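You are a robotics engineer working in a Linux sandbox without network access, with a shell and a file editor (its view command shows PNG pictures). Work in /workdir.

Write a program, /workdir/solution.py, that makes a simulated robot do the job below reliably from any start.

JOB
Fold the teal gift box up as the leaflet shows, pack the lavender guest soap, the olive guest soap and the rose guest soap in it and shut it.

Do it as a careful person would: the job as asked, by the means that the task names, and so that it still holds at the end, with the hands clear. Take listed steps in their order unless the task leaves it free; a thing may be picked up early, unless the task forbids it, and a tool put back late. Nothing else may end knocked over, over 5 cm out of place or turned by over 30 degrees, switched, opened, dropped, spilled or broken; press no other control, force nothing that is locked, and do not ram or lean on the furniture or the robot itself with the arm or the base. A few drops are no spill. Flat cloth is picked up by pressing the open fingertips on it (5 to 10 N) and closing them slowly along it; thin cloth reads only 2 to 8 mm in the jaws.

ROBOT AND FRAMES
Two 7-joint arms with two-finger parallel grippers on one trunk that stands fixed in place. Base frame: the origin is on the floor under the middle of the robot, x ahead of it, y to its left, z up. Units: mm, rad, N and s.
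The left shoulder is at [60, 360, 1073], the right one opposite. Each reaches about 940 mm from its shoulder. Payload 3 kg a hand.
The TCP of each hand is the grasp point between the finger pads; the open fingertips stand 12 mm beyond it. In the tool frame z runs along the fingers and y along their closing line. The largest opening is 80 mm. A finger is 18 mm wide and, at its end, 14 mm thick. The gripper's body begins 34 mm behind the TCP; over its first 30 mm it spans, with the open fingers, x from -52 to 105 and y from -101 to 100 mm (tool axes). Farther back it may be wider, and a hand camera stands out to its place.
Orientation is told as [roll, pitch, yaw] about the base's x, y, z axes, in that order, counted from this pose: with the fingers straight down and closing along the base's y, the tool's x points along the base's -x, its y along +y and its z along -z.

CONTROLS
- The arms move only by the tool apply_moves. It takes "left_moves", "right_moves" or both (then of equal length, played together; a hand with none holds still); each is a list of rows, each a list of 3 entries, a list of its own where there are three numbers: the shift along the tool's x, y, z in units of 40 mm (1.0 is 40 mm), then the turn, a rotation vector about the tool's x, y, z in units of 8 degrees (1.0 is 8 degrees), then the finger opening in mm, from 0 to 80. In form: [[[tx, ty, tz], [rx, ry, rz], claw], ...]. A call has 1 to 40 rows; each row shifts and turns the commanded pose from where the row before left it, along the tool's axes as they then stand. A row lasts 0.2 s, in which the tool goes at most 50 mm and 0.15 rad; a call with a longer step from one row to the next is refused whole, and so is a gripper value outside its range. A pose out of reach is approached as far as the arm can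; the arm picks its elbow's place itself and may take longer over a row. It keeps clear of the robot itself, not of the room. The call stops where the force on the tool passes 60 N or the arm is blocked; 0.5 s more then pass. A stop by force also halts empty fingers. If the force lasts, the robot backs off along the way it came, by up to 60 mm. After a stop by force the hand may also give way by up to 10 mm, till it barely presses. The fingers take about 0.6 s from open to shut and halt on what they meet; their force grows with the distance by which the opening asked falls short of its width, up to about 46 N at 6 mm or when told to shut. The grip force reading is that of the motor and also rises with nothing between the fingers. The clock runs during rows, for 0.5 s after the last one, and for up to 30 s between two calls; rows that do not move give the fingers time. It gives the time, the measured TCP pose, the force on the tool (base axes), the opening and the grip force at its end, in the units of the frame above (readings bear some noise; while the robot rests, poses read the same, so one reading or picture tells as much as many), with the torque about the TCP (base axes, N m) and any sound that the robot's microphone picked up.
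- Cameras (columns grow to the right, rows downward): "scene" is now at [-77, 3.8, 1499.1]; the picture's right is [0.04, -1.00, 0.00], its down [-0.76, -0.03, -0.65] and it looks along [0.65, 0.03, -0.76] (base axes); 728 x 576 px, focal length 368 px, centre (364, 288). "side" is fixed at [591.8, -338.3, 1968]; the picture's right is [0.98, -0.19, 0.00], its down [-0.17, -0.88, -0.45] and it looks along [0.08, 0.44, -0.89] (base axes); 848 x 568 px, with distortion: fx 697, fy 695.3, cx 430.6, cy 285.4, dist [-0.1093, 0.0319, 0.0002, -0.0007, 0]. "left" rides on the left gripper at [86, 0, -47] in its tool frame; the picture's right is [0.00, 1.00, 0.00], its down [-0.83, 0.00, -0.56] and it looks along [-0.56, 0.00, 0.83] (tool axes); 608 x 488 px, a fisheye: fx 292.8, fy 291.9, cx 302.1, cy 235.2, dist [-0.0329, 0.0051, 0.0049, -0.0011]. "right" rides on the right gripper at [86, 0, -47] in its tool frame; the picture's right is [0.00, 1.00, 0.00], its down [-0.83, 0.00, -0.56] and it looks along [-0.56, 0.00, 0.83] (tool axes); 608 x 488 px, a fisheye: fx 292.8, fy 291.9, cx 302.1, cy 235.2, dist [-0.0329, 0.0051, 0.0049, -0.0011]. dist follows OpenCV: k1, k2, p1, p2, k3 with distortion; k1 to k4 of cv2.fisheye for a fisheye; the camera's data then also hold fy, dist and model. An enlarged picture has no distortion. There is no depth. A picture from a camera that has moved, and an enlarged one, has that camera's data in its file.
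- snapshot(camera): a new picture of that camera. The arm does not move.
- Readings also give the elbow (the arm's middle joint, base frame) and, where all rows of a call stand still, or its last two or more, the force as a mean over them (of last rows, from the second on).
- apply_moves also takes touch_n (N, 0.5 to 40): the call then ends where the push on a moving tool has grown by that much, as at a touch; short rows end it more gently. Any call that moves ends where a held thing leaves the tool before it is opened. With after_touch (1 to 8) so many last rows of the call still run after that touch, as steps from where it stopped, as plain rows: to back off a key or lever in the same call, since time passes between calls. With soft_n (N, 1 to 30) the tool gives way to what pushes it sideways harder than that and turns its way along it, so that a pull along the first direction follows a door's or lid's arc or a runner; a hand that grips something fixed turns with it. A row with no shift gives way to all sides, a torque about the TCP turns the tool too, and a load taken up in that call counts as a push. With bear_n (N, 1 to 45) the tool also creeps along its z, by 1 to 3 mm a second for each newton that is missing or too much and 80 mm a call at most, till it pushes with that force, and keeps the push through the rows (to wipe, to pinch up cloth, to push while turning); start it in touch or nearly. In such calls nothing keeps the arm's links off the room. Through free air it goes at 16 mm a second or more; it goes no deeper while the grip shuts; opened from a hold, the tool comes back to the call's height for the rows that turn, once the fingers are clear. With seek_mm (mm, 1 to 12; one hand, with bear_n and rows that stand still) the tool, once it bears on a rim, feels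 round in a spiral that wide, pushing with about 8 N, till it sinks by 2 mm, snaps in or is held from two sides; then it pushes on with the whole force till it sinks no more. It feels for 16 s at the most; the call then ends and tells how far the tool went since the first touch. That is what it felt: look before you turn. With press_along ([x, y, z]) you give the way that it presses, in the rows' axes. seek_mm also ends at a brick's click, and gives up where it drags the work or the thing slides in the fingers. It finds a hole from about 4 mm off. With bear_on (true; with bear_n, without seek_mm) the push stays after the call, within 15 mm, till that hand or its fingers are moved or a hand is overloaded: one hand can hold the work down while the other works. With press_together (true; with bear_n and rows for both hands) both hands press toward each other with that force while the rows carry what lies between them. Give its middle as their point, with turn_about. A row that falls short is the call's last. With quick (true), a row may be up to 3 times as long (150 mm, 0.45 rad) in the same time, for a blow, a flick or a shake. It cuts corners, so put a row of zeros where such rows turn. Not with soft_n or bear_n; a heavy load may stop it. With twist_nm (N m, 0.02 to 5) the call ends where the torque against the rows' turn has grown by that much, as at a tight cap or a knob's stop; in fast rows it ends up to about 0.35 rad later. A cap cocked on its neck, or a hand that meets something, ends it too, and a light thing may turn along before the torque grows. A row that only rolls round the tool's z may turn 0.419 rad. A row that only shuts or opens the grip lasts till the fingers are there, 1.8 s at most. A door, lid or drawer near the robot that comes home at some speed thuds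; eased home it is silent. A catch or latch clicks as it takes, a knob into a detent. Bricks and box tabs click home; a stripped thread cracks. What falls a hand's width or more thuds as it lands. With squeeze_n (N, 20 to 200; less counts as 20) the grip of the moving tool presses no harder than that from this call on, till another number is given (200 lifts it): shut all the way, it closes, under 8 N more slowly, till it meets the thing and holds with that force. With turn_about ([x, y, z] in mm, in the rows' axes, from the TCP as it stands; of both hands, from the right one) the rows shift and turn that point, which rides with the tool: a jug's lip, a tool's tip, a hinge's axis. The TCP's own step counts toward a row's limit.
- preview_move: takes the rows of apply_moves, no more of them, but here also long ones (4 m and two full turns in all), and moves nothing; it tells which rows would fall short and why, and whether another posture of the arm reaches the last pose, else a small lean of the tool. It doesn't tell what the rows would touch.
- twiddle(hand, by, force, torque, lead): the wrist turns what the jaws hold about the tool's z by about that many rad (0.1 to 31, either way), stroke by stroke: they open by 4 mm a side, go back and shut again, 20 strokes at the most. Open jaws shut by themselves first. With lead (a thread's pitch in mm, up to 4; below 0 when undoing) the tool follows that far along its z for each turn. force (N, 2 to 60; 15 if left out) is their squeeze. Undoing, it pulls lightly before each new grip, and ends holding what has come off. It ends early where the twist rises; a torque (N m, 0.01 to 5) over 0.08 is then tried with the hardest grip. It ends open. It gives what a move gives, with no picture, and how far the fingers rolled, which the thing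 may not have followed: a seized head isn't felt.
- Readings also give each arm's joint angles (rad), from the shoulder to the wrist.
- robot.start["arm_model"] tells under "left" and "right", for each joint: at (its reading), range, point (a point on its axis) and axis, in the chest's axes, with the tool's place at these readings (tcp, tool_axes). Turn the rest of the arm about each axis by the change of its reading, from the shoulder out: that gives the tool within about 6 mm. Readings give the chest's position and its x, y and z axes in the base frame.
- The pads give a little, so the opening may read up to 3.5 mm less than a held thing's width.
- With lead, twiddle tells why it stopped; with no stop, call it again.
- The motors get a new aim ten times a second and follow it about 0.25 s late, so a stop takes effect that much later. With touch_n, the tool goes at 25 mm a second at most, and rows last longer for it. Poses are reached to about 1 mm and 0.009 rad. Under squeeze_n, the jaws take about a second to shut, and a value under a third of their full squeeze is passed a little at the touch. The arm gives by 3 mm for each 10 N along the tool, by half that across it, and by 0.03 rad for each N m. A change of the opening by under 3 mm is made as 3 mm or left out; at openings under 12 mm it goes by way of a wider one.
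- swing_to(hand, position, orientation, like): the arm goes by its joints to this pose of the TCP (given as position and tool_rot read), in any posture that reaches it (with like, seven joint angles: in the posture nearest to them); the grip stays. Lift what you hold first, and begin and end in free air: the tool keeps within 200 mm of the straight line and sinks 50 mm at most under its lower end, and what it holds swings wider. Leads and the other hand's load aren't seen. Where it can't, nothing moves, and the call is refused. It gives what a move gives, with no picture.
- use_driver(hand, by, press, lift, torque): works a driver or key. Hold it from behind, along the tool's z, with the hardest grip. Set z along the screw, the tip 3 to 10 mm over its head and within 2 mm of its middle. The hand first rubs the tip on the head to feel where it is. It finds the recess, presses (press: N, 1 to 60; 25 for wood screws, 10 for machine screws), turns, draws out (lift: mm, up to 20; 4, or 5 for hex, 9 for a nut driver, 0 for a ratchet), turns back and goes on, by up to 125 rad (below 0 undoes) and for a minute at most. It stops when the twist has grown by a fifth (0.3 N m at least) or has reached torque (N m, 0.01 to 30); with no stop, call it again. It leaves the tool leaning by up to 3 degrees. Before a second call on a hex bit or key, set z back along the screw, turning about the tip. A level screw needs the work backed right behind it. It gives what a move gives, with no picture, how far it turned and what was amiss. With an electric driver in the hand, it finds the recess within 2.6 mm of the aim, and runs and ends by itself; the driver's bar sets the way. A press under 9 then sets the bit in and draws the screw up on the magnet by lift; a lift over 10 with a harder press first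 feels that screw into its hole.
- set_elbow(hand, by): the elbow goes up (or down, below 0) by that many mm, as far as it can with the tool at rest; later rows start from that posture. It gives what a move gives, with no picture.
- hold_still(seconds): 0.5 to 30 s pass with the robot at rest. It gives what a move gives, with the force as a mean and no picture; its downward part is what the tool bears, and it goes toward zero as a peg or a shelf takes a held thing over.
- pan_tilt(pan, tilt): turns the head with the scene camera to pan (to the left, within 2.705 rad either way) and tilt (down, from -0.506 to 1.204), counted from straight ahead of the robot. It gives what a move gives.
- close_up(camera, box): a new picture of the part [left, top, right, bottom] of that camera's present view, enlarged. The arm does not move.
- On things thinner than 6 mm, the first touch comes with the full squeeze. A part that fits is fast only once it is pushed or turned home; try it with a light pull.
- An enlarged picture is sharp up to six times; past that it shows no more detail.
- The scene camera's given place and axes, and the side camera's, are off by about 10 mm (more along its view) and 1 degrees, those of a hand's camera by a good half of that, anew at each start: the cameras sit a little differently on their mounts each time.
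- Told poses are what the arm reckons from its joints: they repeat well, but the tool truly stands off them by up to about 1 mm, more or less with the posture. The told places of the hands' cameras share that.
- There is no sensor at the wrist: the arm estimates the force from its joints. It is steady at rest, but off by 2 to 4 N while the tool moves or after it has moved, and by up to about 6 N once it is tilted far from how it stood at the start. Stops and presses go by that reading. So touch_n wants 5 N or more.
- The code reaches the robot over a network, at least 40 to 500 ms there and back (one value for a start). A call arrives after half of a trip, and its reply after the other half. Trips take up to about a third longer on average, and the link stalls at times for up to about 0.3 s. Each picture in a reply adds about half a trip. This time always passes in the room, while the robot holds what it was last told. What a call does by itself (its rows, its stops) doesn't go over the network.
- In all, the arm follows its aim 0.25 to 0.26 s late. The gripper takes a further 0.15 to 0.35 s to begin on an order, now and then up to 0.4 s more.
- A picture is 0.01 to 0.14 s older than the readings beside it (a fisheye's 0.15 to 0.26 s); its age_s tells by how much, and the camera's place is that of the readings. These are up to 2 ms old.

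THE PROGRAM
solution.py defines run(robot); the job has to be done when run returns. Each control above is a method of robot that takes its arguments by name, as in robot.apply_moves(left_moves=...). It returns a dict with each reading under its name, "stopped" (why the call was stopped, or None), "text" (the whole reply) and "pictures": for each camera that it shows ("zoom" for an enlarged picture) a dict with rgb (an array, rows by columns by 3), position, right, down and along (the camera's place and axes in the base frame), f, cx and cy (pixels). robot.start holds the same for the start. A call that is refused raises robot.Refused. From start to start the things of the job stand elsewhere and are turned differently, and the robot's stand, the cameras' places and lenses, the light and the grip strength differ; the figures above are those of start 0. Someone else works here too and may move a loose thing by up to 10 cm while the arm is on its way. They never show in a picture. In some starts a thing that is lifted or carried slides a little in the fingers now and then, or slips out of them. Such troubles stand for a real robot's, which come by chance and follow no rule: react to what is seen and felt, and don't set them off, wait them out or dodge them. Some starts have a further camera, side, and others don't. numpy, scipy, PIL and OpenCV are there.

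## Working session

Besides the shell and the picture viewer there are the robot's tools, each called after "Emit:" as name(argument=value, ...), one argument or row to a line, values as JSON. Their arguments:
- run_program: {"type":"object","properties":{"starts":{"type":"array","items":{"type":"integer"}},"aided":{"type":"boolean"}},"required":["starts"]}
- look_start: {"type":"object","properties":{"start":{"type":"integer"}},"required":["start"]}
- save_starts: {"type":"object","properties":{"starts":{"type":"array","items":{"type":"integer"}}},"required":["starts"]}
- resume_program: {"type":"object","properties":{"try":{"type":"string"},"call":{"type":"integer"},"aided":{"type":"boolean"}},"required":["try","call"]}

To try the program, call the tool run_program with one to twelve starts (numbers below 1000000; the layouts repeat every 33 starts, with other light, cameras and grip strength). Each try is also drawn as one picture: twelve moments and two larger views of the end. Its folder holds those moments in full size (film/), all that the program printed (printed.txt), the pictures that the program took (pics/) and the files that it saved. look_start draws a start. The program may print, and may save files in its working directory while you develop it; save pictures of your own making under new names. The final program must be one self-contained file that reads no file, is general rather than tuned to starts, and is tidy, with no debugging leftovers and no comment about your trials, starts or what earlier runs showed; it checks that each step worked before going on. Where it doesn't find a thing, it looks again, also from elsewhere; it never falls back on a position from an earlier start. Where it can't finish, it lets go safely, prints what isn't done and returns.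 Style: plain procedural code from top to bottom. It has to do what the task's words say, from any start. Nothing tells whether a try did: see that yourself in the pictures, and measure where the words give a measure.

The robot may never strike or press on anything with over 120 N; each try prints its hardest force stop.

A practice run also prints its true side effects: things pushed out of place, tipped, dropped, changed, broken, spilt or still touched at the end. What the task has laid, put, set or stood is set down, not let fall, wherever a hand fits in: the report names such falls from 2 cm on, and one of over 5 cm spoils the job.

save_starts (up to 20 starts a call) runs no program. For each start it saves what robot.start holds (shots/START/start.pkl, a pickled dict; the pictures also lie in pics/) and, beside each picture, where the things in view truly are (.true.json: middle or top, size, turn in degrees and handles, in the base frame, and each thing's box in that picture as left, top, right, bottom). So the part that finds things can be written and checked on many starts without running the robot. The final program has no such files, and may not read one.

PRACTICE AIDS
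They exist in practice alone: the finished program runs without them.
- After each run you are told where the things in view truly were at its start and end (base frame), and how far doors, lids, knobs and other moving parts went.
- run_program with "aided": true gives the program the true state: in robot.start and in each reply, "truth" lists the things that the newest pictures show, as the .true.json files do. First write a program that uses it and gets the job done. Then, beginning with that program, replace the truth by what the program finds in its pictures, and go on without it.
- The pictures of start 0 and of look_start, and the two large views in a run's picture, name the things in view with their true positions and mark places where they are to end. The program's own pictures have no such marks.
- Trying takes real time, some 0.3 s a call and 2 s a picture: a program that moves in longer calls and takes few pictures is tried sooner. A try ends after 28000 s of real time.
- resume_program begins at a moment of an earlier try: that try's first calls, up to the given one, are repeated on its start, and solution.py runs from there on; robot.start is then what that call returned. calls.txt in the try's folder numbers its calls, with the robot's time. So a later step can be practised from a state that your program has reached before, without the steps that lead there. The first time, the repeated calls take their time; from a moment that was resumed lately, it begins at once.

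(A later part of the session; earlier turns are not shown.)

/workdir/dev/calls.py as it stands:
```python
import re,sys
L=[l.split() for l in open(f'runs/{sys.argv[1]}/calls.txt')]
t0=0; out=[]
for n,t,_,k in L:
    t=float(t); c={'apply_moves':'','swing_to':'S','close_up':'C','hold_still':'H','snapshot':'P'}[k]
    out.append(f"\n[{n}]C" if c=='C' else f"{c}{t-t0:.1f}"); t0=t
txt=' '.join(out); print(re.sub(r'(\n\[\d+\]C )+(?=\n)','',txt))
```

```bash
cd /workdir && cmp solution.py final_099.py && echo same && wc -l src/p*.py && grep -n "def " src/p*.py | head -150
```

```text
same
  326 src/p1_base.py
  217 src/p2_vision.py
  158 src/p3_table.py
  151 src/p4_look.py
  265 src/p5_walls.py
  158 src/p6_lid.py
  279 src/p7_soaps.py
   57 src/p8_run.py
 1611 total
src/p1_base.py:35:def cos(angle):
src/p1_base.py:39:def sin(angle):
src/p1_base.py:43:def toward(heading):
src/p1_base.py:47:def heading_of(vector):
src/p1_base.py:51:def wrap(angle, period=360):
src/p1_base.py:55:def length(vector):
src/p1_base.py:59:def frame(place=(0, 0, 0), turn=(0, 0, 0)):
src/p1_base.py:66:def turned_about(point, turn):
src/p1_base.py:70:def turn_of(matrix):
src/p1_base.py:74:def carried(matrix, points):
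src/p1_base.py:91:def make_panels():
src/p1_base.py:93:    def whole(half):
src/p1_base.py:123:def ground_frame():
src/p1_base.py:128:def tray_frame():
src/p1_base.py:133:def box_faces():
src/p1_base.py:146:def tool(hand):
src/p1_base.py:152:def where(hand, corner=TIP):
src/p1_base.py:157:def attitude(heading, lean=(0, 0)):
src/p1_base.py:166:def spot(point, axes, opening, corner=TIP, within=None):
src/p1_base.py:173:def shifted(hand, shift=(0, 0, 0), opening=None):
src/p1_base.py:178:def play(paths, **options):
src/p1_base.py:200:def move(hand, *waypoints, step=35, **options):
src/p1_base.py:212:def go(hand, *waypoints, **options):
src/p1_base.py:221:def grip(hand, opening, **options):
src/p1_base.py:227:def touch_down(hand, depth, step=1.5):
src/p1_base.py:232:def bear(hand, force, along=-UP, **options):
src/p1_base.py:238:def wait(seconds):
src/p1_base.py:242:def rise(hand, height):
src/p1_base.py:251:def wrist_turn(hand, pose):
src/p1_base.py:256:def clear_height():
src/p1_base.py:260:def posture(hand, pose, swivel):
src/p1_base.py:264:    def misses(angles):
src/p1_base.py:284:def swing(hand, pose, swivel=0):
src/p1_base.py:296:def is_parked(hand):
src/p1_base.py:300:def travel(hand, waypoint, height=None, elbow_out=True):
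src/p1_base.py:316:def park(*hands):
src/p2_vision.py:6:def make_view(camera, picture):
src/p2_vision.py:15:def snapshot(camera):
src/p2_vision.py:19:def close_up(points, margin):
src/p2_vision.py:28:def camera_pose(view):
src/p2_vision.py:33:def project(view, points):
src/p2_vision.py:43:def seen_at(view, pixel, z):
src/p2_vision.py:55:def scale(view, points):
src/p2_vision.py:60:def sample(image, pixels, outside=np.nan):
src/p2_vision.py:65:def tealness(rgb, ratio=TEAL_RATIO):
src/p2_vision.py:70:def silhouette(view, faces):
src/p2_vision.py:78:def in_sight(view, faces):
src/p2_vision.py:84:def rim_faces(top, bottom):
src/p2_vision.py:89:def middle_of(block):
src/p2_vision.py:93:def block_faces(block):
src/p2_vision.py:102:def match_outline(view, field, shape, reach):
src/p2_vision.py:123:    def across(image, offsets):
src/p2_vision.py:143:    def misses():
src/p2_vision.py:151:def adjust(unknowns, measures, tolerance):
src/p2_vision.py:156:    def misses(values):
src/p2_vision.py:171:def fit(view, field, shape, unknowns, reach):
src/p2_vision.py:178:def best_of(trials):
src/p2_vision.py:182:def place_unknowns(thing):
src/p2_vision.py:186:def overlap(view, faces, patch):
src/p2_vision.py:191:def search_box(view, know_height):
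src/p3_table.py:29:def distance_from(mask, pitch=CELL):
src/p3_table.py:33:def broad_parts(mask, width):
src/p3_table.py:37:def map_table():
src/p3_table.py:53:def mapped(table_map, points):
src/p3_table.py:58:def box_place():
src/p3_table.py:62:def laid(places, points):
src/p3_table.py:69:def mirrored(points):
src/p3_table.py:73:def reach_margin(hand, points):
src/p3_table.py:78:def table_margin(places, needs):
src/p3_table.py:84:def merit(places, needs):
src/p3_table.py:93:def best_place(needs, slid=True):
src/p3_table.py:105:def push_result(contact, heading, distance):
src/p3_table.py:115:def plan_push(goal):
src/p3_table.py:126:    def after(places, changes):
src/p3_table.py:129:    def remaining(places):
src/p3_table.py:133:    def risk(margin):
src/p4_look.py:3:def mount_unknowns(camera):
src/p4_look.py:7:def box_field(view):
src/p4_look.py:16:def fit_box(view, unknowns, reach):
src/p4_look.py:20:def box_close_up():
src/p4_look.py:24:def view_from_above(hand, point, aside=0, turn=0, height=185):
src/p4_look.py:35:def views_of_the_table():
src/p4_look.py:44:def read_creases(view, panels):
src/p4_look.py:55:def expect(angles):
src/p4_look.py:61:def half_folded():
src/p4_look.py:65:def match_box():
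src/p4_look.py:79:def look():
src/p4_look.py:106:def box_has_moved():
src/p4_look.py:114:def align_scene_camera():
src/p4_look.py:122:def survey():
src/p5_walls.py:6:def sag(point):
src/p5_walls.py:12:def leading_corner(axes, out, opening=0):
src/p5_walls.py:18:def come_down(hand, point, axes, gap, corner=TIP, least_sag=0):
src/p5_walls.py:33:def push_blank(hand, contact, inward, heading, distance, lean):
src/p5_walls.py:54:def place_blank():
src/p5_walls.py:72:def side_of(hand):
src/p5_walls.py:77:def other(hand):
src/p5_walls.py:81:def outward(hand, lean, turn=0):
src/p5_walls.py:86:def press_on(hand, point, axes, opening, force, corner=TIP):
src/p5_walls.py:94:def hold_down(hand, x, y, lean, opening, force=25):
src/p5_walls.py:99:def lift_edge(hand, crease, out, width, heading, angle):
src/p5_walls.py:123:def behind_panel(width, angle):
src/p5_walls.py:130:def fold_panel(hand, name, crease, out, width, headings, lean, angle, seconds):
src/p5_walls.py:132:    def at(along, height, part):
src/p5_walls.py:154:def fold_side(hand):
src/p5_walls.py:160:def fold_ear(hand, end, angle):
src/p5_walls.py:164:    def at(a, opening, shift=(0, 0, 0)):
src/p5_walls.py:188:def fold_ears(hand):
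src/p5_walls.py:196:def roll_front():
src/p5_walls.py:203:    def leading(y, z, lean=0):
src/p5_walls.py:207:    def backing(z, lean, opening, slack=0):
src/p6_lid.py:8:def on_front_wall(heading, opening, height=30):
src/p6_lid.py:12:def take_tray(heading):
src/p6_lid.py:20:def carry_tray(heading, goal):
src/p6_lid.py:36:def leave_tray(heading):
src/p6_lid.py:46:def bring_tray(needs):
src/p6_lid.py:58:def fold_back_wall():
src/p6_lid.py:70:def fold_wing(hand):
src/p6_lid.py:77:def fold_flap():
src/p6_lid.py:84:def tuck_flap():
src/p6_lid.py:86:    def along(angle):
src/p6_lid.py:89:    def behind_lid(angle, shift=(0, 0, 0)):
src/p6_lid.py:97:    def on_flap(lid, flap, gap=CARD / 2):
src/p6_lid.py:122:def lid_excess():
src/p6_lid.py:142:def shut_lid():
src/p7_soaps.py:13:def in_box(point):
src/p7_soaps.py:17:def tint_of(rgb):
src/p7_soaps.py:21:def colour_cast(view):
src/p7_soaps.py:34:def own_colour(view, tint, name, usual):
src/p7_soaps.py:43:def likeness(tint, colour, other_soaps):
src/p7_soaps.py:49:def soaps_near(point, radius):
src/p7_soaps.py:53:def soap_patches(view, name, shade):
src/p7_soaps.py:76:def fit_soap(view, centre, core, whole, field):
src/p7_soaps.py:93:def spot_soap(view, name):
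src/p7_soaps.py:102:def soap_views(name):
src/p7_soaps.py:115:def find_soap(name):
src/p7_soaps.py:124:def map_soaps():
src/p7_soaps.py:137:def arm_stretch(hand, pose):
src/p7_soaps.py:143:def crowding(pose, opening, points):
src/p7_soaps.py:154:def choose_grasp(name, hands):
src/p7_soaps.py:177:def short_of(grasp, distance, opening=None):
src/p7_soaps.py:181:def holds(grasp):
src/p7_soaps.py:186:def take_soap(name):
src/p7_soaps.py:213:def free_place(name, half_width):
src/p7_soaps.py:224:def lay_soap(name, grasp):
src/p7_soaps.py:226:    def over(heading, height):
src/p7_soaps.py:254:def pack_soap(name):
src/p7_soaps.py:277:def check_soaps():
src/p8_run.py:5:def let_go():
src/p8_run.py:20:def attempt(step, *arguments):
```

```bash
cd /workdir && cat src/p5_walls.py
```

```text
# ---------------------------------------------------------------- folding the walls

EDGE_GIVE = 2  # how far the card's edge yields to the fingertips


def sag(point):
    """How far the card may hang down at a point of the box's frame, by how far that lies beyond the table."""
    overhang = -mapped(S.inside, carried(ground_frame(), point)[:2])
    return np.interp(overhang, [20, 80], [0, 6])


def leading_corner(axes, out, opening=0):
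    """The edge of the fingertips that leads when they move against the direction out."""
    across = -np.round(axes.T @ out)[:2] * [FINGER_HALF_WIDTH, FINGER_THICKNESS + opening / 2]
    return (*across, TIP[2])


def come_down(hand, point, axes, gap, corner=TIP, least_sag=0):
    """Lowers the shut fingers beside the card to just clear of the table, and tells whether they felt it."""
    travel(hand, spot(point + 8 * UP, axes, 0, corner))
    on_table = not move(hand, shifted(hand, -13 * UP), step=1, touch_n=5)
    if not on_table:
        gap -= max(least_sag, sag(point))
    elif where(hand, corner)[2] > 5:
        raise Stuck("the fingers came down on something")
    else:
        S.height_error[hand] += where(hand, corner)[2] - TOUCH_GAP
        S.aim[hand] = tool(hand)
    move(hand, spot(point + (TOUCH_GAP + gap) * UP, axes, 0, corner))
    return on_table


def push_blank(hand, contact, inward, heading, distance, lean):
    """Pushes the flat blank along the table by its edge."""
    facing = 180 + 55 * SIDES[hand] - S.box["yaw"]
    axes = attitude(facing + wrap(inward - facing, 180), lean * toward(inward)[:2])
    edge, corner = np.append(contact, 0), leading_corner(axes, -toward(inward))
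    gap, path = 1.3, []
    S.failed_pushes.append(contact)
    on_table = come_down(hand, edge - 14 * toward(inward), axes, gap, corner)
    S.failed_pushes.clear()
    for part in np.linspace(0, 1, 9):
        x, y, turn = push_result(contact, heading, part * distance)
        pushed = frame((x, y, 0), turn * UP)
        height = TOUCH_GAP + gap - (0 if on_table else sag(carried(pushed, edge)))
        path.append(spot(edge + height * UP, axes, 0, corner, ground_frame() @ pushed))
    move(hand, *path, step=5, touch_n=10)
    x, y, turn = push_result(contact, heading, max(0, (where(hand, corner) - edge) @ toward(heading)))
    S.box["x"], S.box["y"] = laid(box_place(), [(x, y)])[0]
    S.box["yaw"] += turn
    move(hand, shifted(hand, 3 * UP - 8 * toward(inward)))


def place_blank():
    """Pushes the blank to where both hands can work on it, and corrects the cameras' places there."""
    goal = best_place(FOR_WALLS, slid=False)
    good = min(25, merit(goal, FOR_WALLS) - 6)
    for _ in range(16):
        push = plan_push(goal) if merit(box_place(), FOR_WALLS) < good else None
        if push is None:
            break
        push_blank(*push)
        look()
    if merit(box_place(), FOR_WALLS) < good - 25:
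        raise Stuck("the flat box is not where both hands reach it")
    middle = carried(ground_frame(), BALANCE)
    if (fit_box(view_from_above("left", middle), place_unknowns(S.box), 10) < 0.5 or not align_scene_camera()
            or fit_box(view_from_above("right", middle), mount_unknowns("right"), 30) < 0.5):
        raise Stuck("the views of the flat box do not agree")


def side_of(hand):
    """The sign of the box's x on this hand's side."""
    return SIDES[hand] if sin(S.box["yaw"]) < 0 else -SIDES[hand]


def other(hand):
    return HANDS[1 - HANDS.index(hand)]


def outward(hand, lean, turn=0):
    """The attitude in which the two hands fit side by side: the camera and the wrist to the outside."""
    return attitude(90 - 90 * side_of(hand) + turn, (side_of(hand) * lean, 0))


def press_on(hand, point, axes, opening, force, corner=TIP):
    travel(hand, spot(point + 12 * UP, axes, opening, corner))
    touch_down(hand, 20)
    if where(hand, corner)[2] > point[2] + 9:
        raise Stuck(f"the {hand} hand came down on something")
    bear(hand, force, bear_on=True)


def hold_down(hand, x, y, lean, opening, force=25):
    """Presses the card to the table, x from the middle on the hand's own side."""
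    press_on(hand, (side_of(hand) * x, y, CARD), outward(hand, lean), opening, force)


def lift_edge(hand, crease, out, width, heading, angle):
    """Presses the fingertips against a flat panel's edge and takes it up, so that it stays off the table.

    Gives how much farther out than expected the edge was felt.
    """
    axes = attitude(heading, -3 * out[:2])
    corner = leading_corner(axes, out)
    for gap, least_sag in ((0.8, 0), (0.6, 4), (0.4, 6)):
        come_down(hand, crease + (width + 6) * out, axes, gap, corner, least_sag)
        bear(hand, 12, -out)
        resistance = S.read[hand + "_ft_force"] @ ground_frame()[:3, :3] @ out
        farther = (where(hand, corner) - crease) @ out - width + EDGE_GIVE
        caught = resistance > 6 and farther > -7
        if caught:
            # The arc widens a little, so that the pressure eases and the card does not buckle.
            arc = [(width + a / 40) * (sin(a) * UP + cos(a) * out) - width * out for a in range(3, angle + 1, 3)]
            move(hand, *[shifted(hand, shift) for shift in arc], step=4)
        move(hand, spot(crease + (width + 16) * out + 30 * UP, axes, 0, corner), step=12)
        S.aim[hand] = tool(hand)
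        if caught:
            return farther
    raise Stuck("the fingers did not catch the card's edge")


def behind_panel(width, angle):
    """How far out from the crease and how high the fingertips stand to push a panel over to this angle."""
    radius = np.interp(angle, [70, 90, 110], [width, width - 8, width - 12])
    out = radius * cos(angle) + CARD / 2 * sin(angle) - np.interp(angle, [0, 70, 130, 170], [3, 0, 0, 6])
    return out, max(2.5, radius * sin(angle) + CARD / 2 * (1 - cos(angle)) - np.interp(angle, [70, 90], [8, 0]))


def fold_panel(hand, name, crease, out, width, headings, lean, angle, seconds):
    """Lifts a flat panel, pushes it well past where it is to stay, and holds it while the crease sets."""
    def at(along, height, part):
        axes = attitude(headings[1], (side_of(hand) * lean * min(1, part), 0))
        return spot(crease + along * out + height * UP, axes, 0, leading_corner(axes, out))

    out, lies_flat = toward(out), S.box[name] < 15
    expect({name: KEPT_BEND * angle})
    if lies_flat:
        S.edge_error[name] = lift_edge(hand, crease, out, width, headings[0], 45)
    else:
        travel(hand, at(width + 16, 30, 0))
    crease = crease + min(2, S.edge_error.get(name, 0)) * out
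    go(hand, at(width + 16, 30, 0), at(width + 8, 2.5, 0))
    move(hand, *[at(*behind_panel(width, a), a / 90) for a in range(10, angle + 1, 5)], step=5, touch_n=16)
    if (where(hand) - crease) @ out > behind_panel(width, angle - 15)[0] + 22:
        raise Stuck(f"the {name} was not pushed far enough")
    wait(seconds)
    rise(hand, 100)
    look()
    if S.box[name] < KEPT_BEND * angle - 20:
        raise Stuck(f"the {name} did not stay folded")


def fold_side(hand):
    hold_down(other(hand), 50, 0, 12, 50, 22)
    out = 90 - 90 * side_of(hand)
    fold_panel(hand, f"{hand} side", (side_of(hand) * 96.5, 0, 0), out, 48, (270, out), 12, 135, 6)


def fold_ear(hand, end, angle):
    """Straddles the side with open fingers and draws the ear at its front (-1) or back (1) end in."""
    side = side_of(hand)

    def at(a, opening, shift=(0, 0, 0)):
        axes = outward(hand, np.interp(a, [110, 140], [12, 5]), -side * end * np.interp(a, [10, 60], [28, 8]))
        radius = np.interp(a, [90, 91, 120, 170], [46, 28.6, 28.6, 60])
        off = np.interp(a, [130, 160], [1.5, 4.5])
        point = ([100, 58.2, 0] + radius * toward(a + 90) + off * toward(a)) * [side, end, 0]
        point -= axes @ [FINGER_HALF_WIDTH * (1 if a > 90 else -1), opening / 2 * np.sign(axes[1, 1] * end), 0]
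        point[2] = np.interp(a, [30, 60, 120, 150], [14, 17, 17, 11])
        return spot(point + shift, axes, opening)

    expect({f"{hand} {'back' if end > 0 else 'front'} ear": KEPT_BEND * angle})
    travel(hand, at(-10, 80, (side * 12, 0, 48)), 100)
    go(hand, at(-10, 80), step=8, touch_n=10)
    move(hand, *[at(a, 80) for a in range(0, 61, 10)], step=5, touch_n=12)
    grip(hand, 40)
    move(hand, *[at(a, 40) for a in range(90, angle + 1, 10)], step=5, touch_n=18)
    if length(tool(hand)[:3, 3] - at(angle, 40)[0][:3, 3]) > 14:
        raise Stuck("the ear was not drawn in far enough")
    if end > 0:
        wait(5)
    move(hand, *[at(a, 40) for a in range(angle, 109, -10)], step=5)
    move(hand, at(80, 80), at(60, 80), step=5)
    rise(hand, 100)


def fold_ears(hand):
    hold_down(other(hand), 22 if S.box[f"{other(hand)} back ear"] > 45 else 45, 0, 12, 40, 20)
    expect({f"{hand} side": 73})
    fold_ear(hand, 1, 150)
    fold_ear(hand, -1, 130)
    look()


def roll_front():
    """Folds the front wall up and the inner wall over it, and presses the tabs home."""
    hold_down("left", 8, 98, 10, 80)
    crease, out, width = np.array([53, -109.6, 0]), toward(270), 55
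    lies_flat = S.box["front wall"] + S.box["wall top"] < 20
    expect({"front wall": 90, "wall top": 90, "inner wall": 90})

    def leading(y, z, lean=0):
        axes = attitude(0, (10, -lean))
        return spot((66, y, z), axes, 44, leading_corner(axes, out, 44))

    def backing(z, lean, opening, slack=0):
        """The outer finger holds the front wall upright while the inner one turns the inner wall down."""
        return spot((66, FRONT - 5 - slack, z), attitude(0, (10, -lean)), opening, (0, max(opening, 10) / 2, TIP[2]))

    arc = [behind_panel(width, a) for a in range(15, 81, 5)]
    sweep = [leading(-61.6 - 72 * cos(a), 73 * sin(a), min(42, a - 35)) for a in range(48, 109, 12)]
    if lies_flat:
        lift_edge("right", crease, out, width, 0, 60)
    else:
        travel("right", leading(-205, 30))
    go("right", leading(-205, 30), leading(-200, 6), leading(-175, 5), step=8)
    move("right", *[leading(crease[1] - along, height) for along, height in arc], step=5, touch_n=15)
    # The inner finger carries the walls up till the outer one is behind the front wall.
    for _ in range(3):
        move("right", *sweep, backing(39, 35, 36), step=5, touch_n=20)
        if where("right")[1] > -55:
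            break
        move("right", *sweep[:-2][::-1], step=10)
    else:
        raise Stuck("the front wall does not come up")
    # An ear that the inner wall has drawn in blocks it, and springs back when the wall is eased.
    for force in (22, 25, 28, 31, 34, 34):
        if move("right", backing(30, 0, 36), step=3, touch_n=force):
            break
        move("right", backing(41, 38, 36, 4), backing(39, 35, 36), step=3, touch_n=30)
    else:
        raise Stuck("the inner wall does not go down over the ears")
    # The robot may stop by itself where the inner wall's edge slides off the finger's pad.
    for _ in range(4):
        if move("right", backing(16, 0, 27), step=3, touch_n=25):
            break
    rise("left", 100)
    for _ in range(3):
        if move("right", backing(12, -6, 27), backing(15, -6, 27), step=3, touch_n=25):
            break
    else:
        raise Stuck("the inner wall does not go down to the floor")
    # The tabs drag on the floor. Rocking the hand as it squeezes lifts the inner wall and lets them slide.
    for _ in range(6):
        move("right", *[backing(16, lean, 0) for lean in (-6, -6, -6, -6, -3, 0, 3, 6, 6)])
        if S.read["right_gripper_width"] < 10.5:
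            break
    if not 5 < S.read["right_gripper_width"] < 16:
        raise Stuck("the fingers did not get the front wall")
    move("right", backing(15, 0, 0))
    press_on("left", (-42, FRONT, RIM + 3), outward("left", 12), 0, 30)
    # With a light squeeze the fingers slide down the front wall and draw the inner wall along.
    grip("right", 0, squeeze_n=20)
    for z in (12, 9, 6, 5, 5, 5, 5):
        if S.clicks < 2:
            move("right", *[backing(z, lean, 0) for lean in (0, -3, -6, -3, 0)])
    grip("right", 30, squeeze_n=200)
    rise("right", 100)
    look()
    if S.clicks < 2 or S.box["front wall"] < 80:
        raise Stuck("the tabs did not click home")
    S.box.update({name: 90 for name in PANELS if name.endswith(("side", "ear", "top", "inner wall", "front wall"))})
```

```bash
cd /workdir && cat src/p1_base.py
```

```text
"""Folds the teal gift box as its leaflet shows, packs the three guest soaps in it and shuts it.

Lengths are in mm and angles in degrees. The box's frame has its origin under the middle of the
box's floor, with x along the long side, y toward the lid and z up.
"""
from functools import partial
from itertools import product
from types import SimpleNamespace

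import cv2
import numpy as np
from scipy.optimize import least_squares
from scipy.spatial.transform import Rotation

HANDS = ("left", "right")
SHOULDER = {"left": np.array([60.0, 360.0]), "right": np.array([60.0, -360.0])}
PARK = {"left": (350.0, 480.0, 1060.0), "right": (345.0, -280.0, 1110.0)}
PARKED_ELBOW = {"left": 55, "right": 0}
ELBOW_OUT = {"left": 42, "right": 18}  # leaves room between the wrists where both hands work on the box
UP = np.array([0.0, 0.0, 1.0])
TIP = (0.0, 0.0, 12.0)  # between the fingertips, in the tool's frame
FINGER_HALF_WIDTH = 8.7
FINGER_THICKNESS = 13.0
TOUCH_GAP = 0.6  # how far the hand gives way after it has stopped at a touch

S = SimpleNamespace()  # the robot, its last readings and what is known of the things


class Stuck(Exception):
    """A step cannot go on."""


# ---------------------------------------------------------------- geometry

def cos(angle):
    return np.cos(np.radians(angle))


def sin(angle):
    return np.sin(np.radians(angle))


def toward(heading):
    return np.stack([cos(heading), sin(heading), np.zeros_like(heading)], -1)


def heading_of(vector):
    return np.degrees(np.arctan2(vector[..., 1], vector[..., 0]))


def wrap(angle, period=360):
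    return (angle + period / 2) % period - period / 2


def length(vector):
    return np.linalg.norm(vector, axis=-1)


def frame(place=(0, 0, 0), turn=(0, 0, 0)):
    matrix = np.eye(4)
    matrix[:3, :3] = Rotation.from_rotvec(np.radians(turn)).as_matrix()
    matrix[:3, 3] = place
    return matrix


def turned_about(point, turn):
    return frame(point, turn) @ frame(-np.asarray(point))


def turn_of(matrix):
    return np.degrees(Rotation.from_matrix(matrix[:3, :3]).as_rotvec())


def carried(matrix, points):
    return np.asarray(points) @ matrix[:3, :3].T + matrix[:3, 3]


# ---------------------------------------------------------------- the box

CARD = 3.0
BACK_CREASE = np.array([0.0, 61.7, 1.5])
LID_CREASE = np.array([0.0, 61.7, 49.5])  # with the back wall up
FRONT = -58.0  # y of the middle of the finished front wall
RIM = 51.0
BACK_BEND = 42.5  # the angle that the back wall springs back to from square
KEPT_BEND = 0.58  # the part of a deep bend that stays when the card springs back
BALANCE = np.array([0.0, 46.0, 0.0])  # the flat blank's centre of mass
SIDES = {"left": -1, "right": 1}


def make_panels():
    """Each panel's parent, a point of its crease, the way it points and its outline, all as laid flat."""
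    def whole(half):
        return half + [(-x, y) for x, y in reversed(half)]

    panels = {
        "floor": (None, (0, 0), (0, 1), whole([(96.5, -61.6), (96.5, 61.7)])),
        "front wall": ("floor", (0, -61.6), (0, -1), whole([(96.5, -109.6), (96.5, -61.6)])),
        "wall top": ("front wall", (0, -109.6), (0, -1), whole([(93.8, -116.4), (93.8, -109.6)])),
        "inner wall": ("wall top", (0, -116.4), (0, -1),
                       whole([(35, -162.2), (38, -165), (68, -165), (71, -162.2), (91, -162.2), (93.8, -116.4)])),
        "back wall": ("floor", (0, 61.7), (0, 1), whole([(96.5, 61.7), (96.5, 109.7)])),
        "lid": ("back wall", (0, 109.7), (0, 1), whole([(92, 109.7), (92, 222.7)])),
        "flap": ("lid", (0, 222.7), (0, 1), whole([(87, 222.7), (75, 262.7)])),
    }
    for side, s in SIDES.items():
        for part, parent, crease, out, outline in (
                ("side", "floor", (96.5, 0), (1, 0), [(96.5, -58.2), (144.4, -58.2), (144.4, 58.2), (96.5, 58.2)]),
                ("front ear", f"{side} side", (120, -58.2), (0, -1),
                 [(99.5, -58.2), (99.5, -117.8), (132.6, -117.8), (142.5, -98), (142.5, -58.2)]),
                ("back ear", f"{side} side", (120, 58.2), (0, 1),
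                 [(142.5, 58.2), (142.5, 94), (132.6, 114), (99.5, 114), (99.5, 58.2)]),
                ("wing", "lid", (92, 180), (1, 0),
                 [(92, 115), (103, 119), (118, 135), (129, 154), (132, 165), (132, 200.5), (92, 216.5)])):
            panels[f"{side} {part}"] = (parent, (s * crease[0], crease[1]), (s * out[0], out[1]),
                                        [(s * x, y) for x, y in outline[::s]])
    return panels


PANELS = make_panels()


def ground_frame():
    """The box's frame as it would be with the floor on the table."""
    return frame((S.box["x"], S.box["y"], S.box["z"]), (0, 0, S.box["yaw"]))


def tray_frame():
    """The frame of the box's floor. Tipped by 0 the box stands on its floor, and by 1 it rests on its back wall."""
    return ground_frame() @ turned_about(BACK_CREASE, (-S.box["tipped"] * S.box["back wall"], 0, 0))


def box_faces():
    """Both faces of each panel in the base frame, anticlockwise as seen from outside."""
    placed = {None: tray_frame()}
    faces = []
    for name, (parent, crease, out, outline) in PANELS.items():
        placed[name] = placed[parent] @ turned_about((*crease, CARD / 2), S.box[name] * np.cross((*out, 0), UP))
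        under = np.pad(np.array(outline, float), ((0, 0), (0, 1)))
        faces += [carried(placed[name], under + CARD * UP), carried(placed[name], under[::-1])]
    return faces


# ---------------------------------------------------------------- moving

def tool(hand):
    matrix = frame(S.read[hand + "_position"] - S.height_error[hand] * UP)
    matrix[:3, :3] = Rotation.from_euler("xyz", S.read[hand + "_tool_rot"]).as_matrix() * [-1, 1, -1]
    return matrix


def where(hand, corner=TIP):
    """Where a corner of the hand is, in the box's frame."""
    return carried(np.linalg.inv(ground_frame()) @ tool(hand), corner)


def attitude(heading, lean=(0, 0)):
    """Tool axes with the fingers down, the camera toward the heading and the wrist leant toward x and y."""
    z = -np.array([*np.tan(np.radians(lean)), 1.0])
    z /= length(z)
    y = np.cross(z, toward(heading))
    y /= length(y)
    return np.column_stack([np.cross(y, z), y, z])


def spot(point, axes, opening, corner=TIP, within=None):
    """A waypoint that puts a corner of the hand on a point of the box's frame, or of the frame given."""
    matrix = frame(np.asarray(point) - axes @ corner)
    matrix[:3, :3] = axes
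    return (ground_frame() if within is None else within) @ matrix, opening


def shifted(hand, shift=(0, 0, 0), opening=None):
    """A waypoint at a shift, along the box's axes, from where the hand is aimed."""
    return frame(ground_frame()[:3, :3] @ shift) @ S.aim[hand], S.opening[hand] if opening is None else opening


def play(paths, **options):
    """Runs one row for each waypoint of each hand's path, and tells whether the hands got to the end."""
    moves = {}
    for hand, path in paths.items():
        rows = moves[hand + "_moves"] = []
        for pose, opening in path:
            step = np.linalg.inv(S.aim[hand]) @ pose
            rows.append([(step[:3, 3] / 40).tolist(), (turn_of(step) / 8).tolist(), float(opening)])
            S.aim[hand], S.opening[hand] = pose, opening
    S.read = S.robot.apply_moves(**moves, **options)
    S.clicks += str(S.read.get("heard", "")).count("click")
    arrived = not S.read["stopped"]
    for hand in paths:
        force = length(S.read[hand + "_ft_force"])
        miss = np.linalg.inv(tool(hand)) @ S.aim[hand]
        arrived = arrived and length(miss[:3, 3]) < 5 + 0.35 * force and length(turn_of(miss)) < 5
        # Under a load the tool stands off its aim, and the next rows count from the aim.
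        if not arrived or force < 5 or "bear_n" in options:
            S.aim[hand] = tool(hand)
    return arrived


def move(hand, *waypoints, step=35, **options):
    """Goes straight from waypoint to waypoint, and tells whether the hand got to the end."""
    path, last = [], S.aim[hand]
    for pose, opening in waypoints:
        leg = np.linalg.inv(last) @ pose
        shift, turn = leg[:3, 3], turn_of(leg)
        rows = int(max(length(shift) / step, length(turn) / 8)) + 1
        path += [(last @ frame(shift * k / rows, turn * k / rows), opening) for k in range(1, rows + 1)]
        last = pose
    return all(play({hand: path[k:k + 40]}, **options) for k in range(0, len(path), 40))


def go(hand, *waypoints, **options):
    """A move that has to get to its end. A small miss is made up for."""
    arrived = move(hand, *waypoints, **options)
    if not arrived and not S.read["stopped"] and length((tool(hand) - waypoints[-1][0])[:3, 3]) < 12:
        arrived = move(hand, waypoints[-1], **options)
    if not arrived:
        raise Stuck(f"the {hand} hand did not get where it was sent ({S.read['stopped'] or 'it fell short'})")


def grip(hand, opening, **options):
    """Opens or shuts the fingers and gives the opening that they came to."""
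    move(hand, shifted(hand, opening=opening), **options)
    return S.read[hand + "_gripper_width"]


def touch_down(hand, depth, step=1.5):
    if move(hand, shifted(hand, -depth * UP), step=step, touch_n=6) or not S.read["stopped"]:
        raise Stuck(f"the {hand} hand felt nothing under it")


def bear(hand, force, along=-UP, **options):
    """Presses along a direction of the box's frame."""
    along = tool(hand)[:3, :3].T @ ground_frame()[:3, :3] @ along
    play({hand: [shifted(hand)] * 6}, bear_n=force, press_along=along.tolist(), **options)


def wait(seconds):
    S.read = S.robot.hold_still(seconds=seconds)


def rise(hand, height):
    """Lifts the fingertips to a height over the table, first easing off what they press on."""
    if length(S.read[hand + "_ft_force"]) > 8:
        move(hand, shifted(hand, 20 * UP), step=8)
        S.aim[hand] = tool(hand)
    if where(hand)[2] < height - 5:
        move(hand, shifted(hand, (height - where(hand)[2]) * UP), step=20)


def wrist_turn(hand, pose):
    """How far the wrist is turned from the middle of its range."""
    return wrap(heading_of(pose[:3, 0]) - heading_of(SHOULDER[hand] - pose[:2, 3]) - 45 * SIDES[hand])


def clear_height():
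    return max(100, np.vstack(box_faces())[:, 2].max() - S.box["z"] + 50)


def posture(hand, pose, swivel):
    """Joint angles, in rad, that put the tool at a pose with the elbow swung outward by an angle."""
    model, side = S.arm_model[hand], SIDES[hand]

    def misses(angles):
        link, joints = frame(S.read["chest position"]), []
        for point, axis, turn in zip(model["point"], np.array(model["axis"]), np.degrees(angles - model["at"])):
            joints.append(carried(link, point))
            link = link @ turned_about(point, turn * axis)
        elbow, wrist = joints[3] - joints[0], joints[4] - joints[0]
        out = np.cross(wrist, UP)
        swung = np.degrees(np.arctan2(side * elbow @ out, elbow @ np.cross(out, wrist) / length(wrist)))
        askew = link[:3, :3] @ np.transpose(model["tool_axes"]) - pose[:3, :3]
        return [*(carried(link, model["tcp"]) - pose[:3, 3]), *(100 * askew.ravel()), swung - swivel]

    bearing = side * heading_of(pose[:2, 3] - SHOULDER[hand])
    guess = [bearing - 1.6 * swivel, 45, 1.5 * swivel, 120, -1.5 * swivel, 55, -side * wrist_turn(hand, pose) - 45]
    angles = least_squares(misses, np.radians(guess), max_nfev=40).x
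    if swivel and angles[1] < 0:  # the shoulder's three joints give the same posture in two ways
        angles[:3] = angles[:3] * [1, -1, 1] + [np.pi, 0, np.pi]
    middle = np.mean(model["range"], 1)
    return middle + wrap(angles - middle, 2 * np.pi)


def swing(hand, pose, swivel=0):
    """Goes through free air by the joints, and tells whether the robot found a way."""
    orientation = Rotation.from_matrix(pose[:3, :3] * [-1, 1, -1]).as_euler("xyz")
    try:
        S.read = S.robot.swing_to(hand=hand, position=pose[:3, 3].tolist(), orientation=orientation.tolist(),
                                  like=posture(hand, pose, swivel).tolist())
    except S.robot.Refused:
        return False
    S.aim[hand] = tool(hand)
    return True


def is_parked(hand):
    return length(tool(hand)[:3, 3] - PARK[hand]) < 10


def travel(hand, waypoint, height=None, elbow_out=True):
    """Goes up, across and down to a waypoint, with the wrist turning the way that its joint allows."""
    height, (end, opening) = height or clear_height(), waypoint
    over = frame(max(0, S.box["z"] + height - carried(end, TIP)[2]) * UP) @ end
    way = over[:3, 3] - PARK[hand]
    if is_parked(hand) and length(way) > 10:
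        move(hand, (frame(0.4 * way) @ S.aim[hand], opening), step=45)
        swing(hand, frame(-0.08 * way) @ over, ELBOW_OUT[hand] * elbow_out)
    rise(hand, height)
    start = S.aim[hand]
    turn = wrist_turn(hand, end) - wrist_turn(hand, start)
    turn += wrap(heading_of(end[:3, 0]) - heading_of(start[:3, 0]) - turn)
    halfway = frame((over[:3, 3] - start[:3, 3]) / 2) @ turned_about(start[:3, 3], turn / 2 * UP) @ start
    go(hand, *[(pose, opening) for pose in ([halfway] if abs(turn) > 120 else []) + [over, end]])


def park(*hands):
    """Takes the arms out of the scene camera's view of the work."""
    hands = [hand for hand in hands if not is_parked(hand)]
    for hand in hands:
        rise(hand, clear_height() + 20)
    for hand in hands:
        pose, opening = spot(PARK[hand], attitude(180), S.opening[hand], (0, 0, 0), np.eye(4))
        swing(hand, frame(0.4 * (tool(hand)[:3, 3] - PARK[hand])) @ pose, PARKED_ELBOW[hand])
        travel(hand, (pose, opening))
```

```bash
cd /workdir && ls runs/099_start1042 && cat runs/099_start1042/printed.txt && python dev/calls.py 099_start1042 | sed -n 230,300p; cat r.sh f.sh b.sh
```

```text
calls.txt
film
film.png
pics
printed.txt
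solution.py
roll_front: the fingers did not catch the card's edge
roll_front: the fingers did not catch the card's edge
roll_front: the fingers did not catch the card's edge
roll_front: the fingers did not catch the card's edge
Not done: rolling the front wall, turning the box, folding the back wall, laying the lid on the table, folding a wing, folding a wing, folding the flap, standing the box on its floor, packing the lavender soap, packing the olive soap, packing the rose soap, checking that all soaps are in, shutting the lid
#!/bin/bash
# r.sh try-folder first-step [last-step] ['extra statements']   (resumes after the step before first-step)
cd /workdir; python - "$@" <<'F'
import sys,zlib,re
d,first=sys.argv[1],int(sys.argv[2]); last=int(sys.argv[3]) if len(sys.argv)>3 else 99
n=int(re.search(rf'## done {first-1} \w+ (\d+)',open(f'runs/{d}/log.txt').read())[1])
z=zlib.compress(open(f'runs/{d}/state{n:03d}.pkl','rb').read())
open('src/m2.py','w').write(f"STATE=_pickle.loads(__import__('zlib').decompress({z!r})); FIRST={first}; LAST={last}; N0={n}\n"+(sys.argv[4] if len(sys.argv)>4 else '')+'\n')
print('resume',d,n)
F
./b.sh m2
#!/bin/bash
cd /workdir; python - <<'F'
import glob,ast,re
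s=''.join(open(f).read().strip('\n')+'\n\n\n' for f in sorted(glob.glob('src/p*.py'))).rstrip('\n')+'\n'
open('solution.py','w').write(s); t=ast.parse(s)
print(s.count('\n'),'lines; long:',[i+1 for i,l in enumerate(s.split('\n')) if len(l)>120])
names=[n.name for n in t.body if isinstance(n,(ast.FunctionDef,ast.ClassDef))]+[x.id for n in t.body if isinstance(n,ast.Assign) for x in n.targets]
print('unused',[n for n in names if len(re.findall(rf'\b{n}\b',s))<2],'dups',{n for n in names if names.count(n)>1})
for f in ast.walk(t):
    if isinstance(f,ast.FunctionDef):
        st={n.id for n in ast.walk(f) if isinstance(n,ast.Name) and isinstance(n.ctx,ast.Store)}|{a.arg for a in f.args.args}; ld={n.id for n in ast.walk(f) if isinstance(n,ast.Name) and isinstance(n.ctx,ast.Load)}
        if st-ld-{'_'}: print('unused local',f.name,st-ld)
        if st&set(names): print('shadows',f.name,st&set(names))
print([l for l in s.split('\n') if re.search(r'open\(|truth|pickle|debug|TODO',l)])
F
#!/bin/bash
cd /workdir; cat src/p*.py src/tail.py src/$1.py > solution.py; python -c "import ast;ast.parse(open('solution.py').read())"; date
```

```bash
cd /workdir && sed -n 232,300p runs/099_start1042/calls.txt; cat src/tail.py; cat src/m1.py
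```

```text
232 475.4 s apply_moves
233 477.9 s swing_to
234 479.5 s apply_moves
235 482.4 s swing_to
236 484.6 s apply_moves
237 484.7 s close_up
238 488.3 s apply_moves
239 490.9 s swing_to
240 492.2 s apply_moves
241 494.6 s apply_moves
242 496.4 s apply_moves
243 498.7 s apply_moves
244 501.1 s swing_to
245 502.7 s apply_moves
246 504.3 s apply_moves
247 505.2 s apply_moves
248 507.0 s apply_moves
249 509.1 s apply_moves
250 510.5 s apply_moves
251 511.9 s apply_moves
252 513.7 s apply_moves
253 514.5 s apply_moves
254 516.3 s apply_moves
255 517.6 s apply_moves
256 519.8 s apply_moves
257 521.2 s apply_moves
258 525.1 s apply_moves
259 525.9 s apply_moves
260 527.7 s apply_moves
261 529.2 s apply_moves
262 530.8 s apply_moves
263 532.2 s apply_moves
264 533.4 s apply_moves
265 535.0 s apply_moves
266 535.8 s apply_moves
267 537.4 s apply_moves
268 538.2 s apply_moves
269 539.0 s apply_moves
270 541.6 s swing_to
271 543.4 s apply_moves
272 545.8 s swing_to
273 547.8 s apply_moves
274 547.9 s close_up
275 551.7 s apply_moves
276 554.3 s swing_to
277 555.7 s apply_moves
278 558.0 s apply_moves
279 559.8 s apply_moves
280 561.9 s apply_moves
281 564.3 s swing_to
282 565.9 s apply_moves
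283 569.3 s apply_moves
284 570.1 s apply_moves
285 571.9 s apply_moves
286 573.3 s apply_moves
287 574.6 s apply_moves
288 576.0 s apply_moves
289 579.4 s apply_moves
290 580.2 s apply_moves
291 582.0 s apply_moves
292 583.6 s apply_moves
293 585.0 s apply_moves
294 586.4 s apply_moves
295 589.7 s apply_moves
296 590.5 s apply_moves
297 592.4 s apply_moves
298 594.0 s apply_moves
299 595.6 s apply_moves
300 597.0 s apply_moves


import sys as _sys, time as _time, pickle as _pickle, traceback as _tb
np.set_printoptions(suppress=True,precision=1,linewidth=200)
ABBR={"left side":"LS","right side":"RS","left front ear":"LFE","right front ear":"RFE","left back ear":"LBE","right back ear":"RBE","front wall":"FW","wall top":"WT","inner wall":"IW","back wall":"BW","lid":"LID","left lid wing":"LW","right lid wing":"RW","lid flap":"FL"}
TR={}; SHOWN={}
def log(*a):
    with open('log.txt','a') as f: print(*a,file=f)
class Spy:
    def __init__(s,r): s.r=r; s.start=r.start; s.Refused=r.Refused; s.n=0; s.t=0
    def __getattr__(s,name):
        def call(**kw):
            fs=[f.name for f in _tb.extract_stack()][:-1]; fs=fs[len(fs)-fs[::-1].index('run'):]
            try: r=getattr(s.r,name)(**kw)
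            except s.Refused as e: log('## REFUSED',s.n,name,e); raise
            s.n+=1; s.t=r.get('clock',s.t)
            for t in r.get('truth') or []: TR[t['name'].replace('teal gift box','box')]=t
            now={a:round(TR['box '+k]['now']) for k,a in ABBR.items() if 'box '+k in TR}
            for k,t in TR.items():
                if k=='box' or 'soap' in k or 'towel' in k: now[k[:4]]=(*[round(v) for v in t['centre']],round(t.get('yaw') or 0),round(t.get('tilt',0)))
            ch=[k for k in now if k not in SHOWN or np.abs(np.subtract(now[k],SHOWN[k])).max()>(k not in('WT','IW'))]; SHOWN.update({k:now[k] for k in ch})
            o=[f'{s.n} t{s.t:.0f}','/'.join(f for f in fs if f not in('play','move','go','<genexpr>','<listcomp>','attempt','stage','_run'))[-40:]]
            if 'left_position' in r and hasattr(S,'box'):
                S.read=r
                for h in HANDS:
                    if h+'_moves' in kw: o+=[h[0].upper(),where(h),'F',np.round(ground_frame()[:3,:3].T@r[h+'_ft_force']).astype(int),f"g{r[h+'_gripper_width']:.1f}"]
            if r.get('stopped'): o+=['touch' if 'as much as was asked' in r['stopped'] else 'STOP:'+r['stopped'][26:150]]
            o+=['SHORT:'+l.split('can: ')[-1][:110] for l in r['text'].split('\n') if 'out of reach' in l]
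            if name=='swing_to': o+=['swing',kw['hand'],np.array(r[kw['hand']+'_joint angles'])]
            if r.get('heard'): o+=['HEARD',r['heard']]
            with open('text.txt','a') as f: print(s.n,[l for l in r['text'].split('\n') if not l.startswith(('left_','right_','chest','head','clock')) or 'joint a' in l or 'elbow' in l],file=f)
            log(*o,*[f'{k}={now[k]}'.replace(' ','') for k in ch]); return r
        return call
def cmp(tag):
    if 'box' not in TR: return log('##',tag,S.robot.n,box_place(),' '.join(f"{a}={S.box[k.replace('lid ','')]:.0f}" for k,a in ABBR.items()))
    T=TR['box']; c=carried(tray_frame(),[0,0,1.5])
    log('##',tag,S.robot.n,f't{S.robot.t:.0f}',np.round(box_place()),'err',np.array([*(c-T['centre']),wrap(S.box['yaw']-T['yaw'])]),' '.join(f"{a}={S.box[k.replace('lid ','')]:.0f}/{TR['box '+k]['now']:.0f}" for k,a in ABBR.items() if 'box '+k in TR and (k.replace('lid ','') in S.unchecked or abs(S.box[k.replace('lid ','')]-TR['box '+k]['now'])>8)))
_rc=read_creases; _lk=look; LQ=[]
def read_creases(view,panels):
    q=_rc(view,panels); LQ.append((q,view)); return q
def look():
    LQ.clear(); un=dict(S.unchecked)
    try: _lk()
    finally:
        view=LQ[-1][1]; u2,S.unchecked=S.unchecked,un; cmp('look '+'/'.join(f'{max(a for a,_ in LQ[k:k+2]):.2f}' for k in range(0,min(16,len(LQ)),2))+(f" tip{S.box['tipped']:.0f}" if S.box['tipped'] else '')); S.unchecked=u2
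        im=view.rgb.astype(np.uint8); _pickle.dump((SimpleNamespace(**{**vars(view),'rgb':im}),dict(S.box),S.mount,TR),open(f'look{S.robot.n:03d}.pkl','wb'))
        for f in box_faces(): cv2.polylines(im,[np.round(project(view,f)).astype(np.int32)],True,(255,255,0))
        cv2.imwrite(f'look{S.robot.n:03d}.jpg',im[...,::-1])
def keep(): _pickle.dump({k:(SimpleNamespace(**{**vars(v),'rgb':v.rgb.astype(np.uint8)}) if k=='scene' else v) for k,v in vars(S).items() if k not in('robot','read')},open(f'state{S.robot.n:03d}.pkl','wb'))
_ss=spot_soap
def spot_soap(view,name):
    r=_ss(view,name); t=TR.get(name+' guest soap')
    if not r: log('## soap',name,view.camera,'none')
    if r:
        log('## soap',name,view.camera,np.round([r[k] for k in 'xyz']),r['size'][1],*(['err',np.array([r[k] for k in 'xyz'])-t['centre'],round(wrap(r['yaw']-t['yaw'],180),1)] if t else []))
    if 1:
        im=view.rgb.astype(np.uint8); _pickle.dump((SimpleNamespace(**{**vars(view),'rgb':im}),dict(S.box),S.mount,TR),open(f'soap{S.robot.n:03d}.pkl','wb'))
    return r
_at=attempt; FIRST=0; LAST=99; NSTEP=[0]
def attempt(step,*a):
    NSTEP[0]+=1
    if NSTEP[0]==FIRST: vars(S).update(STATE); S.scene=snapshot('scene'); wait(0.5)
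    if not FIRST<=NSTEP[0]<=LAST: return
    _at(step,*a); keep(); log('## done',NSTEP[0],step.__name__,S.robot.n,f't{S.robot.t:.0f}')
_print=print
def print(*a,**k):
    if not k: log('## PRINT',*a)
    _print(*a,**k)
_run=run; N0=0
def run(robot):
    spy=Spy(robot); spy.n=N0; spy.start={'arm_model':None,**spy.start}; _run(spy)
```

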